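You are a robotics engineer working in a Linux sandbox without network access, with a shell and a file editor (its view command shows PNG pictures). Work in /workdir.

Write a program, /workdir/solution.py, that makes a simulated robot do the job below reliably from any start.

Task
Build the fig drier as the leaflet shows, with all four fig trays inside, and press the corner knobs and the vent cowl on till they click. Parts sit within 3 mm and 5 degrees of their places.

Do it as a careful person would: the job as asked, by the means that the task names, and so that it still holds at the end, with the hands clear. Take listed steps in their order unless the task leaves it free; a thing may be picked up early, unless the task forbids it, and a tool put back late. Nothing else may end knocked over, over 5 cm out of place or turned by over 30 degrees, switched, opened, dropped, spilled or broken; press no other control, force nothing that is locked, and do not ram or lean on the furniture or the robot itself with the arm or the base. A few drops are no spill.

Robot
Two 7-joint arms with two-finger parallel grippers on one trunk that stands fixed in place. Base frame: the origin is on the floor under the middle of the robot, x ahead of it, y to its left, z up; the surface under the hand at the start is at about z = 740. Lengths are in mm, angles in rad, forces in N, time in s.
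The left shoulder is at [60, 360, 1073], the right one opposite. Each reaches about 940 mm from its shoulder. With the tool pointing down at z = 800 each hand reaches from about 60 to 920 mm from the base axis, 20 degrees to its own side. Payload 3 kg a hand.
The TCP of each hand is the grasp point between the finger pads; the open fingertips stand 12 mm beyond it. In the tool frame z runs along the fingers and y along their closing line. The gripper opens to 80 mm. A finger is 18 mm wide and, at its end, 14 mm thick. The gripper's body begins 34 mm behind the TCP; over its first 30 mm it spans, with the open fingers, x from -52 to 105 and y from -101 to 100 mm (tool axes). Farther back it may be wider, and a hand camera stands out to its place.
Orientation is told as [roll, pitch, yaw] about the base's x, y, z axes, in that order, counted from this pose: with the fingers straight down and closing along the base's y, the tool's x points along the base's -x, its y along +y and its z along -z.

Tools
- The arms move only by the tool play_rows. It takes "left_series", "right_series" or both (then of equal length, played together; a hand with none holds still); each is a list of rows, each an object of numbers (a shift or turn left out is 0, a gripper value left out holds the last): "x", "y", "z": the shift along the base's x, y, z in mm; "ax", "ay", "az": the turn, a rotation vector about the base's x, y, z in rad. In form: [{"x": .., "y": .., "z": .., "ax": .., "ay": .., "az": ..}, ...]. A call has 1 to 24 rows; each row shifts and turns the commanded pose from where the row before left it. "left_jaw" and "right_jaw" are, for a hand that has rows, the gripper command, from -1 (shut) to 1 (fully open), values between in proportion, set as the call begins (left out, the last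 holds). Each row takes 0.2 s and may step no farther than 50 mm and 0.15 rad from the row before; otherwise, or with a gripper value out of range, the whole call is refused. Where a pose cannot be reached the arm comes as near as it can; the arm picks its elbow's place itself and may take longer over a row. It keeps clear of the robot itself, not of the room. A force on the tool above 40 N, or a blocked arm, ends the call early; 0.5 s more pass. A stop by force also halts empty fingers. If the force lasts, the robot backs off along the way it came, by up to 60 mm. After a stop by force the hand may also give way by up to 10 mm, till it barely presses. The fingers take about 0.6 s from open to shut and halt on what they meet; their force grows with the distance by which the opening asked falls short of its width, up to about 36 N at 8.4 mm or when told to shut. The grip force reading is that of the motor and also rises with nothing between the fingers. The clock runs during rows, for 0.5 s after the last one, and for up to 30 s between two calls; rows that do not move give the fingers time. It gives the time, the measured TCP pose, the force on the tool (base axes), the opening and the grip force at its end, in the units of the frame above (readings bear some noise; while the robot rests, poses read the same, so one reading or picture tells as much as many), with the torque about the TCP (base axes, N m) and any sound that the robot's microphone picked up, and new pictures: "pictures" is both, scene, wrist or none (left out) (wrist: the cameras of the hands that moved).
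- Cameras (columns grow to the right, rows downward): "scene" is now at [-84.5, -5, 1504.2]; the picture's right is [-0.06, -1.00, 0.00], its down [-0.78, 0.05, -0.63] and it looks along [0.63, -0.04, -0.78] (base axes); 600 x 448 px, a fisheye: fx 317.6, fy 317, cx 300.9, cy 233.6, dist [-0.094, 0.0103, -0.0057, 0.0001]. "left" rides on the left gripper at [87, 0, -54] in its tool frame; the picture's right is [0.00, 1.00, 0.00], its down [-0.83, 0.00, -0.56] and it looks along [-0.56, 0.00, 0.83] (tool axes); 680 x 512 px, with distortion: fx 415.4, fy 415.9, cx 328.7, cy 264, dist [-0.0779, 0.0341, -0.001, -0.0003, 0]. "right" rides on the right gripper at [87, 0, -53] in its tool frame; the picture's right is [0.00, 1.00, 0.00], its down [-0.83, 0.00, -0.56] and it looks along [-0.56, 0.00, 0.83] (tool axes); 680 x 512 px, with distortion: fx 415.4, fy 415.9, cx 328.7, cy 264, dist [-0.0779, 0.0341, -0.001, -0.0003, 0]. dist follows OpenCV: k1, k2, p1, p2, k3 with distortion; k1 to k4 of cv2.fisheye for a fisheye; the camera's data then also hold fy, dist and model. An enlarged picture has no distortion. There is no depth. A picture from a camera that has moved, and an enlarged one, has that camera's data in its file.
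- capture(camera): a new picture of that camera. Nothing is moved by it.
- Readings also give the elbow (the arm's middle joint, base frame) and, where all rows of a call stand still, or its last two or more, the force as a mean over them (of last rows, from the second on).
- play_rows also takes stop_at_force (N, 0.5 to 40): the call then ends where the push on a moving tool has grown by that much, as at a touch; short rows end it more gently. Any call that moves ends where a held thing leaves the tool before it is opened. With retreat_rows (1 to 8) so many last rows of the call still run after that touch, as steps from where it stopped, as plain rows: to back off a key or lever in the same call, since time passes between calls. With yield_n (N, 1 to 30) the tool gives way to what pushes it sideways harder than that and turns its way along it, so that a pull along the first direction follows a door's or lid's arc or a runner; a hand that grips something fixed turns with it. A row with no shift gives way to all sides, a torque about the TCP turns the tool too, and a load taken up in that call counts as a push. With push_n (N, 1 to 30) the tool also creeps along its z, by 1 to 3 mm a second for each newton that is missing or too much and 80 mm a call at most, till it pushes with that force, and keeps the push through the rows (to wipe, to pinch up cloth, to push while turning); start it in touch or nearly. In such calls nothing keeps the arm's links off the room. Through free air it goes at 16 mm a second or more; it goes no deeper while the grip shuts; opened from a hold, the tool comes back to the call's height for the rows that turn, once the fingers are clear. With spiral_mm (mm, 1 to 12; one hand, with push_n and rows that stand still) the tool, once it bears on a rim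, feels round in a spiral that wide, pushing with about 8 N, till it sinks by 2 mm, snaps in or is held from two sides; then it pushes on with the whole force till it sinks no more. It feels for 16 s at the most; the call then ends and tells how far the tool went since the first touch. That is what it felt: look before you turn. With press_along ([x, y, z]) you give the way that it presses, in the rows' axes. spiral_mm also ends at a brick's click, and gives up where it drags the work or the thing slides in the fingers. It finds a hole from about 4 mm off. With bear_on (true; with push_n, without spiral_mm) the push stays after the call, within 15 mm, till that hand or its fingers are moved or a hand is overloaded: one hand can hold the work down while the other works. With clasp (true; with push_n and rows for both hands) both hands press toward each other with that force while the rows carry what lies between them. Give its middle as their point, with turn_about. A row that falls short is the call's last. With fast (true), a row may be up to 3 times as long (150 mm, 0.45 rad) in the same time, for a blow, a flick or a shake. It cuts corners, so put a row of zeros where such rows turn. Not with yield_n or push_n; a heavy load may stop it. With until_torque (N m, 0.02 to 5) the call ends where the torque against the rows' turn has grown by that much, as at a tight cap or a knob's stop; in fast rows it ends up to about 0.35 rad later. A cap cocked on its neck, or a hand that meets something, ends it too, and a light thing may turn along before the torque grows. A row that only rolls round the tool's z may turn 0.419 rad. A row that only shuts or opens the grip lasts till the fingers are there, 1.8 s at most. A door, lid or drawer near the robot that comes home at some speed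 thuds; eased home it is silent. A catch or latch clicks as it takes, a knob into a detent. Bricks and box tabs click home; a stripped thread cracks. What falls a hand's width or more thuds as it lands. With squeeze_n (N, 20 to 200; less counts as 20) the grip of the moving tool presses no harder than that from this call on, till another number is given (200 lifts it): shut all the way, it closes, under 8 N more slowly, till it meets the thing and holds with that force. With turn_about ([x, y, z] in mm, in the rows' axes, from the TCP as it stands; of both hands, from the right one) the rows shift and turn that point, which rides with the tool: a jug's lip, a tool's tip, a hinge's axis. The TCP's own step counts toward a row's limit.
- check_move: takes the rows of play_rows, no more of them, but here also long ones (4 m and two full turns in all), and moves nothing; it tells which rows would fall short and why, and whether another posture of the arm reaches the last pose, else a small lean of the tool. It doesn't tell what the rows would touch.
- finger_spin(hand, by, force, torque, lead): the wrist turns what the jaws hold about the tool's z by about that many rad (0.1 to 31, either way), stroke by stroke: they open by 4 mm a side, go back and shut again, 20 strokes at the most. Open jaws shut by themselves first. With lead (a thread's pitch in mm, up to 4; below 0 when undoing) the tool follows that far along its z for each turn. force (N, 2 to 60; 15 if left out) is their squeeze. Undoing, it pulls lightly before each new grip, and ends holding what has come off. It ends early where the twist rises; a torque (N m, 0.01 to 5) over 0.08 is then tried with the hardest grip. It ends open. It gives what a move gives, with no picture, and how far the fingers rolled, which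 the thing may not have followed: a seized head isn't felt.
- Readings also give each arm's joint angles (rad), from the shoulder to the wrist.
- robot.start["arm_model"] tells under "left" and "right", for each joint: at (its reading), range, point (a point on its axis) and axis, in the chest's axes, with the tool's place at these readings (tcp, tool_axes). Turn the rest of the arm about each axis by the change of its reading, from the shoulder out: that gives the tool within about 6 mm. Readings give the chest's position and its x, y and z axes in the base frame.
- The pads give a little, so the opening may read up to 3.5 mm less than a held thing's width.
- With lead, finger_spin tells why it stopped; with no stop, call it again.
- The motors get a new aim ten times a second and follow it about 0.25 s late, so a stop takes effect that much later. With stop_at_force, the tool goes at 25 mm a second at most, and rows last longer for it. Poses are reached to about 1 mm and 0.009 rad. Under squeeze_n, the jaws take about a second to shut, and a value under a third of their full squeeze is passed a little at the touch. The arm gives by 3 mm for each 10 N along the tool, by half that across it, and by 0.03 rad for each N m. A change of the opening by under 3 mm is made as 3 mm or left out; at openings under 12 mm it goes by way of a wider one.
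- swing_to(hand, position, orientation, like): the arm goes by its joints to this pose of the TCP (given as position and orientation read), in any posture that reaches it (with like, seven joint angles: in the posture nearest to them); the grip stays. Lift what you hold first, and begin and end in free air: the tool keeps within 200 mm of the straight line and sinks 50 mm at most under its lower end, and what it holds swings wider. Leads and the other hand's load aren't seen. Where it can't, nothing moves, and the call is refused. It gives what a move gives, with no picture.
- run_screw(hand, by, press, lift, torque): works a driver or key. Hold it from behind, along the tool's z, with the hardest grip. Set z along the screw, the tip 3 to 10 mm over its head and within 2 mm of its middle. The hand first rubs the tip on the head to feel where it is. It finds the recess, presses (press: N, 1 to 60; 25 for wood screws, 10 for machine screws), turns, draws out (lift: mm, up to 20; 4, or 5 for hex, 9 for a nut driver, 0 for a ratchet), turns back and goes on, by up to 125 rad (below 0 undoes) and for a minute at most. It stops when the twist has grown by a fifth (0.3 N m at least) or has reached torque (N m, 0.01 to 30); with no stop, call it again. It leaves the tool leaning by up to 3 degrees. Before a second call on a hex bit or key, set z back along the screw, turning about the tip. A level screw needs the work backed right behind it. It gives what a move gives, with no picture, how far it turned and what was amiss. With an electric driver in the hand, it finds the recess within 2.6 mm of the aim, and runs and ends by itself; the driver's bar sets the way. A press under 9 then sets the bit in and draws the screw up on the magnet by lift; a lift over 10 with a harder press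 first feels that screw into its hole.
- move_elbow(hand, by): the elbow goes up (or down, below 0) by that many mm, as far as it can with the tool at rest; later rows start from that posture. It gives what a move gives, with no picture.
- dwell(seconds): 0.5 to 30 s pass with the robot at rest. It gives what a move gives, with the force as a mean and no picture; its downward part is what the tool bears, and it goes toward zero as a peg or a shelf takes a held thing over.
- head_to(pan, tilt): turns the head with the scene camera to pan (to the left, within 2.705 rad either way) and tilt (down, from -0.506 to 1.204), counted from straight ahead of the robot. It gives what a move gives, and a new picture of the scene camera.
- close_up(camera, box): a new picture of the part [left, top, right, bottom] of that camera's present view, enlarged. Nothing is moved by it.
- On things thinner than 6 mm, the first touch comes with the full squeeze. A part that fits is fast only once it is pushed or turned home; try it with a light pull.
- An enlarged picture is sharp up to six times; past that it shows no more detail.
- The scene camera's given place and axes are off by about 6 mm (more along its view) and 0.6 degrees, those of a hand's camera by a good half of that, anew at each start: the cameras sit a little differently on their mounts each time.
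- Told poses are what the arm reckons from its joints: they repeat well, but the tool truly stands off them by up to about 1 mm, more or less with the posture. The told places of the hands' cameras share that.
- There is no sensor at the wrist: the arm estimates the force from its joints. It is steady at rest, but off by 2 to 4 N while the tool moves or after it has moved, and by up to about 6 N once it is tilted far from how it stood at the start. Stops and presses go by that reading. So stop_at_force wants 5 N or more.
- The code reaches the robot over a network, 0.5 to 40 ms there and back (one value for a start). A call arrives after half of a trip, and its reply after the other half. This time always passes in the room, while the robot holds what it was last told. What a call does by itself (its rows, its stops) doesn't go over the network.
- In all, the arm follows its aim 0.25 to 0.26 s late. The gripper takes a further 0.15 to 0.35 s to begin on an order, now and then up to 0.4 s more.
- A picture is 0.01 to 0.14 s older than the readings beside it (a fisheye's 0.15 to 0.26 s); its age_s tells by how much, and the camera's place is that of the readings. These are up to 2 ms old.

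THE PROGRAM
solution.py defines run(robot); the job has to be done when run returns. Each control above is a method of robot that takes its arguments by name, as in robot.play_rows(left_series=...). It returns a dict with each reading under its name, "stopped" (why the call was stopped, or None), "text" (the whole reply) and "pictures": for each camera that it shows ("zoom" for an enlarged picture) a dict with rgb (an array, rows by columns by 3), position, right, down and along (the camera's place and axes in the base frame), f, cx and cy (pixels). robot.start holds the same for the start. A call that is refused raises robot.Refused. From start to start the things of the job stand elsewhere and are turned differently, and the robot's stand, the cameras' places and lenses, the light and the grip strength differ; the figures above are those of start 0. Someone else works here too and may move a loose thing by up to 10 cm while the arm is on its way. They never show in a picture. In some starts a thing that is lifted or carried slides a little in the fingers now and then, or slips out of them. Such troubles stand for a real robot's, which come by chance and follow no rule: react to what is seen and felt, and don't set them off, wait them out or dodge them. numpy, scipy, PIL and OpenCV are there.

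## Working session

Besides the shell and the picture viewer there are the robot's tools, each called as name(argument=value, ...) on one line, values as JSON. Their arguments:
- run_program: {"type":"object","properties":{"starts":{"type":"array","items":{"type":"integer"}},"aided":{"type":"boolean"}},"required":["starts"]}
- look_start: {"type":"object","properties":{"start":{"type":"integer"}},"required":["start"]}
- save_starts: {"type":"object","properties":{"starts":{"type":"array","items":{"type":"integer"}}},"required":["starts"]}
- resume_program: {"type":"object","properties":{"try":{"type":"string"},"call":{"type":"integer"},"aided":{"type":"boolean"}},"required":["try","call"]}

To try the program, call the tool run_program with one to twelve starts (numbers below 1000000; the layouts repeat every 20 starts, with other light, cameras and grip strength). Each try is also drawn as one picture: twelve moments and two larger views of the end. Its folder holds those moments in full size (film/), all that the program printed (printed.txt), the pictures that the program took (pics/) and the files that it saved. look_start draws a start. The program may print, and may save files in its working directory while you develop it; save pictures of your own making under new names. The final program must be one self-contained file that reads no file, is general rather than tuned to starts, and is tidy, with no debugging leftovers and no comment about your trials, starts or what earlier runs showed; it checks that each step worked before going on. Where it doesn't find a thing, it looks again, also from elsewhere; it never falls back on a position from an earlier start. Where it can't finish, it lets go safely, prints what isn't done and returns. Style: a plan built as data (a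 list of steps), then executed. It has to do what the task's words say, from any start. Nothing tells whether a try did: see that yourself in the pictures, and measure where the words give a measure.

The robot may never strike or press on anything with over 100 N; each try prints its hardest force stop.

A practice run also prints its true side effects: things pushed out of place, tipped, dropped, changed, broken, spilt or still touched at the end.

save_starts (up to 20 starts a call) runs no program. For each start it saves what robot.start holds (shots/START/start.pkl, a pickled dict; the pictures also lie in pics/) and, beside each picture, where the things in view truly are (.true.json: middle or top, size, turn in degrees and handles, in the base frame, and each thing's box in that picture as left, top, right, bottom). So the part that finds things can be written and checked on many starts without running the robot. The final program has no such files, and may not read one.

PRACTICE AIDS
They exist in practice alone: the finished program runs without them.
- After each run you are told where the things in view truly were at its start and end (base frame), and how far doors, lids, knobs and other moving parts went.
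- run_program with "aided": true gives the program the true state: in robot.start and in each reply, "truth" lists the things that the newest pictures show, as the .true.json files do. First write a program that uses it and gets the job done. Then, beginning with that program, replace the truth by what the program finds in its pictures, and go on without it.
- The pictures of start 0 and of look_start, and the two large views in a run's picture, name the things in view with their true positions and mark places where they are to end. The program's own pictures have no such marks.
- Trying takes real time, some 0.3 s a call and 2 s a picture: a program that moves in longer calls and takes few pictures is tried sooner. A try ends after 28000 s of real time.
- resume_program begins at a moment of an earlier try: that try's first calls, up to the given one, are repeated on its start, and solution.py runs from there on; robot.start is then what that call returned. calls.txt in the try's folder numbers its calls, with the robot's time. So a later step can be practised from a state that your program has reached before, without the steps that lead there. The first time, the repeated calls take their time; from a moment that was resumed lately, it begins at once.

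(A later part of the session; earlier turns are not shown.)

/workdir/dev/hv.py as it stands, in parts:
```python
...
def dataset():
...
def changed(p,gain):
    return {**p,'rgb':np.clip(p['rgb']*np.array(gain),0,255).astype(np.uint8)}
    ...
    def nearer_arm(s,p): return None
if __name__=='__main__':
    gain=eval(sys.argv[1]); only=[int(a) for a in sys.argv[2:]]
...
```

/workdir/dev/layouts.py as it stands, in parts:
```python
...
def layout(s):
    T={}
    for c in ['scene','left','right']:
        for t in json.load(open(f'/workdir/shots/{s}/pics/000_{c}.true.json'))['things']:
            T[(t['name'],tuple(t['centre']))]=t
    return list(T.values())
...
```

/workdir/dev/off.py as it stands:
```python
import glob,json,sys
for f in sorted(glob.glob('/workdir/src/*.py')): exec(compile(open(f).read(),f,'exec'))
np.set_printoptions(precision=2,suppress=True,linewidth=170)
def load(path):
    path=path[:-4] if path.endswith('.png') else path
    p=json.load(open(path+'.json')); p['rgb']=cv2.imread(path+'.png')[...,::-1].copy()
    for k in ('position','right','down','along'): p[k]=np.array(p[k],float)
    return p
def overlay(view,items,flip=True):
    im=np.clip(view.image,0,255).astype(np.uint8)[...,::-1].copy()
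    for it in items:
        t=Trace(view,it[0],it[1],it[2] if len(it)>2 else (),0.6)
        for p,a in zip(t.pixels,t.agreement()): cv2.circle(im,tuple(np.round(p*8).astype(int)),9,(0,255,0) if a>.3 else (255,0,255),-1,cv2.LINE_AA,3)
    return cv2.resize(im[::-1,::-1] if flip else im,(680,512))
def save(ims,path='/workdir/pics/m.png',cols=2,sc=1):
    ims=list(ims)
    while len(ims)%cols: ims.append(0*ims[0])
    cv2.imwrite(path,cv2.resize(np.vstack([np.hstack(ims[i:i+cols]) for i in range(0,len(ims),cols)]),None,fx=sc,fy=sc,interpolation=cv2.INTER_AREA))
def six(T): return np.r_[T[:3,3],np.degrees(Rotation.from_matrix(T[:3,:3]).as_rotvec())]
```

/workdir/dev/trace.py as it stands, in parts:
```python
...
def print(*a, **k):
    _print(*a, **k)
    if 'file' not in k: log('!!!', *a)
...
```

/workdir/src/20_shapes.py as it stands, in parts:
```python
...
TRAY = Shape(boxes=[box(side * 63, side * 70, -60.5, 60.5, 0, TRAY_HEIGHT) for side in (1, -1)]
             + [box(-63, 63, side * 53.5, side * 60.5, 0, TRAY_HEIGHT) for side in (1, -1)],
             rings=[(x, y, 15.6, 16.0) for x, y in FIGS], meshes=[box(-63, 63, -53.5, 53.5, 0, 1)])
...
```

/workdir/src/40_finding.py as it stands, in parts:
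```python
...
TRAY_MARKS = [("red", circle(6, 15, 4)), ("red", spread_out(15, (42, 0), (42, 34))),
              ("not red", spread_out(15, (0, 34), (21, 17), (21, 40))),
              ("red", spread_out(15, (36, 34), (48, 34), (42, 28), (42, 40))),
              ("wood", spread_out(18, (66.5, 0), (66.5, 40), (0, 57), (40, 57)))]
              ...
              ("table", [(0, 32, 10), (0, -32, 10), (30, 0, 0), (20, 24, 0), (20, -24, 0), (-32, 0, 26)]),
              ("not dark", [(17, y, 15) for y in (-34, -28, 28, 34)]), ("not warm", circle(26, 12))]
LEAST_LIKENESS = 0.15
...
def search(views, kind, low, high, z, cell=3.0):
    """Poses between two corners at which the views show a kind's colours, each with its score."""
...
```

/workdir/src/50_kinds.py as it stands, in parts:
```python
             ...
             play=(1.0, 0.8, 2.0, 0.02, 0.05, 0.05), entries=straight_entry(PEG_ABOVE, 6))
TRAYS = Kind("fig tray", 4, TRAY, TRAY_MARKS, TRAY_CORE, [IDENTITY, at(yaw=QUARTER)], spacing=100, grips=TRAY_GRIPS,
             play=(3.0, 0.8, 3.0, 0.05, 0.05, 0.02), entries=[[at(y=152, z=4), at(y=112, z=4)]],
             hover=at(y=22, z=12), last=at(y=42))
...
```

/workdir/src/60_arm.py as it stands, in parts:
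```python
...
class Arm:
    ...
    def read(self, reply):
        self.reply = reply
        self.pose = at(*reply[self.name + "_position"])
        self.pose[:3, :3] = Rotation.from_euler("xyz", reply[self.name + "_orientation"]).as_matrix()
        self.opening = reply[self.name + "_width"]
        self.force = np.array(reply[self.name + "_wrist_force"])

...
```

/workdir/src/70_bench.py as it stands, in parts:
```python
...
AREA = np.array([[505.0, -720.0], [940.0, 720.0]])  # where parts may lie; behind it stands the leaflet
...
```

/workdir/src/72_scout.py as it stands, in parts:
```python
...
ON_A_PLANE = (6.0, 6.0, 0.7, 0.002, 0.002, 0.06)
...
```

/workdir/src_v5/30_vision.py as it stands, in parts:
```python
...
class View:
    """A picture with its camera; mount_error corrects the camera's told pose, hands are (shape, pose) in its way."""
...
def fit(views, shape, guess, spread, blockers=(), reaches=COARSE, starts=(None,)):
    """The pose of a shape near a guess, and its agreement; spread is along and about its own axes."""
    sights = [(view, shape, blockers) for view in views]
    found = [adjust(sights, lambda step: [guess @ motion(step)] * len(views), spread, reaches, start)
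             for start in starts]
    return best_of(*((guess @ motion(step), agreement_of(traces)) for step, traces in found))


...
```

View /workdir/pics/m.png

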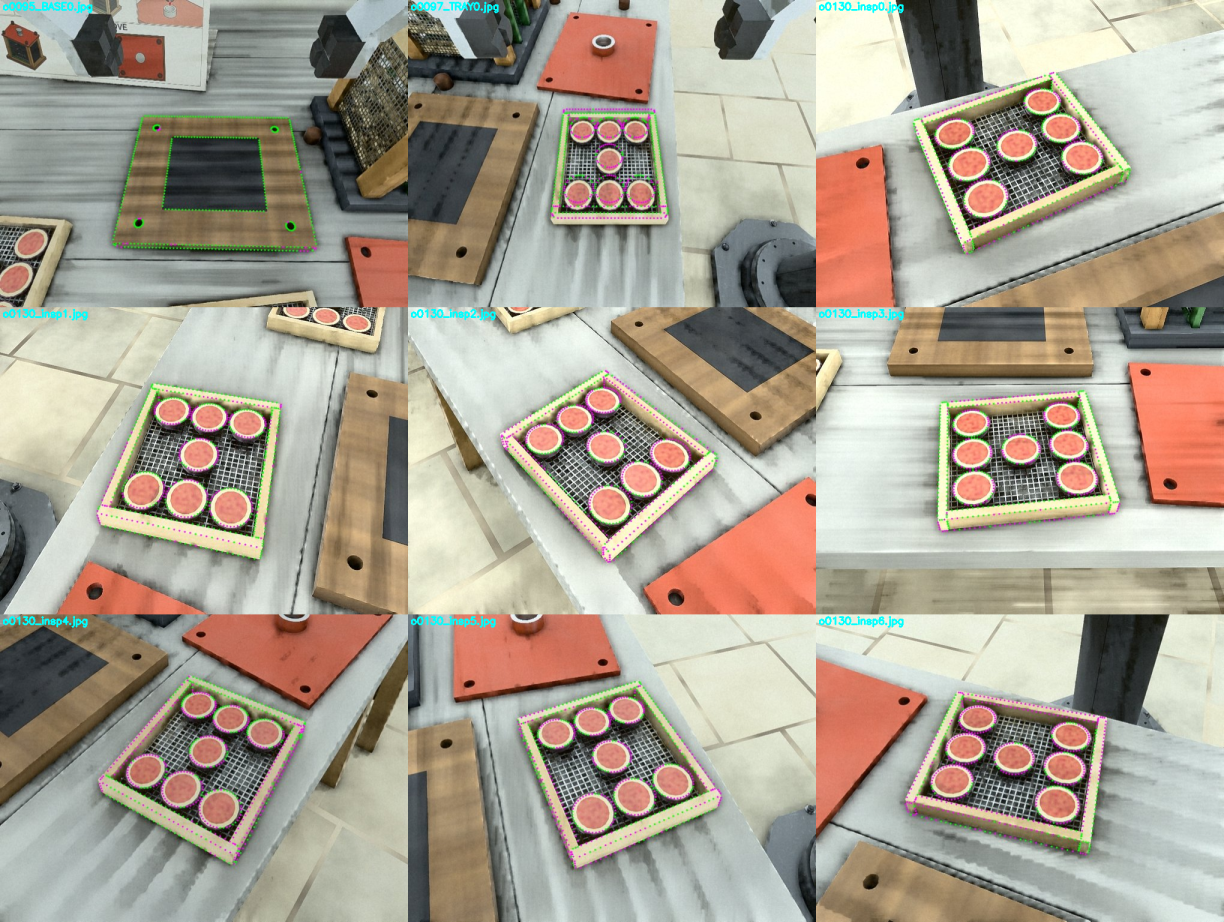

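```bash
cd /workdir && export OMP_NUM_THREADS=1; cat > /tmp/a.py <<'E'
exec(open('/workdir/dev/hv.py').read().split("if __name__")[0])
D=dataset();gain=eval(sys.argv[1])
M0=list(TRAY_MARKS)
V={'wood':M0,'none':M0[:4],'notdark':M0[:4]+[('not dark',M0[4][1])]}
for s in list(D)[int(sys.argv[2])::3]+[32]:
    fs,err=D[s];views=[View(changed(load(f),gain),err) for f in fs];tr=[t['centre'][:2] for t in layout(s%20) if t['name']=='fig tray'];out=[]
    for n,M in V.items():
        TRAYS.marks=M;g_,f_=[],[]
        for g,a in search(views,TRAYS,*AREA,740.0):
            p,q=fit(views,TRAY,g,ON_A_PLANE);e=min(np.linalg.norm(p[:2,3]-t) for t in tr);e0=min(np.linalg.norm(g[:2,3]-t) for t in tr)
            (g_ if e0<15 else f_).append((a,q,e0,e))
        out.append(f'{n} n{len(g_)} '+(('a%.2f q%.2f e0 %.0f e %.0f'%(*np.min(g_,0)[:2],*np.max(g_,0)[2:])) if g_ else '')+(' F a%.2f q%.2f'%tuple(max(f_,key=lambda x:x[0]*x[1])[:2]) if f_ else ''))
    print(s,' | '.join(out),flush=True)
E
(python3 /tmp/a.py 1.0 0 > /tmp/o1 &  python3 /tmp/a.py 1.4 1 > /tmp/o2; wait); cat /tmp/o1; echo; cat /tmp/o2
```

```text
0 wood n4 a0.52 q0.83 e0 5 e 2 | none n4 a0.98 q0.83 e0 2 e 2 F a0.43 q0.10 | notdark n4 a0.98 q0.83 e0 2 e 2 F a0.43 q0.10
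3 wood n4 a0.48 q0.82 e0 4 e 2 | none n4 a0.98 q0.82 e0 3 e 2 F a0.44 q0.14 | notdark n4 a0.97 q0.82 e0 3 e 2 F a0.32 q0.13
6 wood n4 a0.40 q0.79 e0 6 e 1 | none n4 a0.98 q0.79 e0 1 e 1 F a0.43 q0.14 | notdark n4 a0.94 q0.79 e0 2 e 1 F a0.35 q0.14
9 wood n4 a0.32 q0.48 e0 5 e 4 | none n4 a0.98 q0.79 e0 5 e 3 F a0.43 q0.13 | notdark n4 a0.97 q0.79 e0 5 e 3 F a0.30 q0.11
12 wood n4 a0.29 q0.85 e0 2 e 3 | none n4 a0.98 q0.85 e0 3 e 3 F a0.45 q0.15 | notdark n4 a0.98 q0.84 e0 3 e 3 F a0.43 q0.15
15 wood n4 a0.36 q0.77 e0 5 e 4 | none n4 a0.98 q0.78 e0 5 e 4 F a0.44 q0.09 | notdark n4 a0.98 q0.78 e0 5 e 4 F a0.43 q0.09
18 wood n4 a0.44 q0.83 e0 5 e 3 | none n4 a0.98 q0.83 e0 3 e 3 F a0.46 q0.15 | notdark n4 a0.98 q0.83 e0 2 e 3 F a0.34 q0.14
21 wood n4 a0.32 q0.77 e0 3 e 2 | none n4 a0.96 q0.77 e0 3 e 2 F a0.31 q0.14 | notdark n4 a0.96 q0.77 e0 3 e 2 F a0.42 q0.10
24 wood n4 a0.37 q0.79 e0 4 e 1 | none n4 a0.98 q0.79 e0 2 e 1 F a0.46 q0.11 | notdark n4 a0.98 q0.79 e0 2 e 1 F a0.46 q0.11
27 wood n4 a0.40 q0.80 e0 3 e 3 | none n4 a0.98 q0.80 e0 4 e 3 F a0.44 q0.15 | notdark n4 a0.98 q0.80 e0 3 e 3 F a0.37 q0.13
31 wood n4 a0.40 q0.82 e0 5 e 1 | none n4 a0.98 q0.82 e0 4 e 1 F a0.46 q0.18 | notdark n4 a0.98 q0.82 e0 3 e 1 F a0.37 q0.18
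34 wood n4 a0.29 q0.72 e0 10 e 6 | none n4 a0.95 q0.72 e0 7 e 6 F a0.43 q0.14 | notdark n4 a0.94 q0.72 e0 7 e 6 F a0.32 q0.14
37 wood n4 a0.38 q0.79 e0 7 e 5 | none n4 a0.98 q0.79 e0 6 e 5 F a0.46 q0.11 | notdark n4 a0.98 q0.79 e0 6 e 5 F a0.46 q0.10
32 wood n2 a0.16 q0.76 e0 8 e 5 F a0.26 q0.09 | none n4 a0.59 q0.75 e0 6 e 5 F a0.27 q0.15 | notdark n4 a0.57 q0.75 e0 5 e 5 F a0.27 q0.15

1 wood n4 a0.23 q0.51 e0 4 e 3 | none n4 a0.98 q0.68 e0 3 e 2 F a0.44 q0.12 | notdark n4 a0.98 q0.68 e0 3 e 2 F a0.40 q0.19
4 wood n4 a0.20 q0.78 e0 4 e 1 | none n4 a0.98 q0.78 e0 1 e 1 F a0.45 q0.14 | notdark n4 a0.98 q0.78 e0 1 e 1 F a0.45 q0.14
7 wood n4 a0.29 q0.82 e0 4 e 2 | none n4 a0.98 q0.82 e0 2 e 2 F a0.46 q0.16 | notdark n4 a0.98 q0.82 e0 2 e 2 F a0.38 q0.16
10 wood n4 a0.30 q0.85 e0 5 e 3 | none n4 a0.98 q0.85 e0 4 e 3 F a0.46 q0.14 | notdark n4 a0.98 q0.85 e0 4 e 3 F a0.37 q0.14
13 wood n4 a0.20 q0.67 e0 4 e 3 | none n4 a0.98 q0.67 e0 5 e 3 F a0.44 q0.14 | notdark n4 a0.98 q0.67 e0 5 e 3 F a0.33 q0.13
16 wood n4 a0.16 q0.46 e0 5 e 4 F a0.16 q0.12 | none n4 a0.90 q0.72 e0 2 e 2 F a0.46 q0.13 | notdark n4 a0.90 q0.72 e0 2 e 2 F a0.35 q0.18
19 wood n4 a0.16 q0.80 e0 7 e 2 F a0.25 q0.12 | none n4 a0.73 q0.80 e0 4 e 2 F a0.43 q0.12 | notdark n4 a0.73 q0.80 e0 2 e 2 F a0.43 q0.13
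22 wood n2 a0.20 q0.79 e0 7 e 2 F a0.21 q0.12 | none n4 a0.69 q0.76 e0 5 e 2 F a0.42 q0.15 | notdark n4 a0.62 q0.76 e0 5 e 2 F a0.41 q0.12
25 wood n4 a0.23 q0.76 e0 9 e 5 | none n4 a0.98 q0.76 e0 6 e 5 F a0.45 q0.12 | notdark n4 a0.97 q0.76 e0 6 e 5 F a0.44 q0.12
28 wood n2 a0.17 q0.84 e0 6 e 1 | none n4 a0.47 q0.76 e0 2 e 1 F a0.45 q0.15 | notdark n4 a0.46 q0.76 e0 2 e 1 F a0.34 q0.18
32 wood n0  | none n0  | notdark n0 
35 wood n4 a0.25 q0.79 e0 3 e 3 | none n4 a0.98 q0.79 e0 4 e 4 F a0.43 q0.13 | notdark n4 a0.98 q0.79 e0 4 e 4 F a0.43 q0.13
38 wood n4 a0.26 q0.80 e0 5 e 4 | none n4 a0.98 q0.80 e0 4 e 4 F a0.45 q0.16 | notdark n4 a0.96 q0.80 e0 4 e 4 F a0.34 q0.15
32 wood n0  | none n0  | notdark n0 
```

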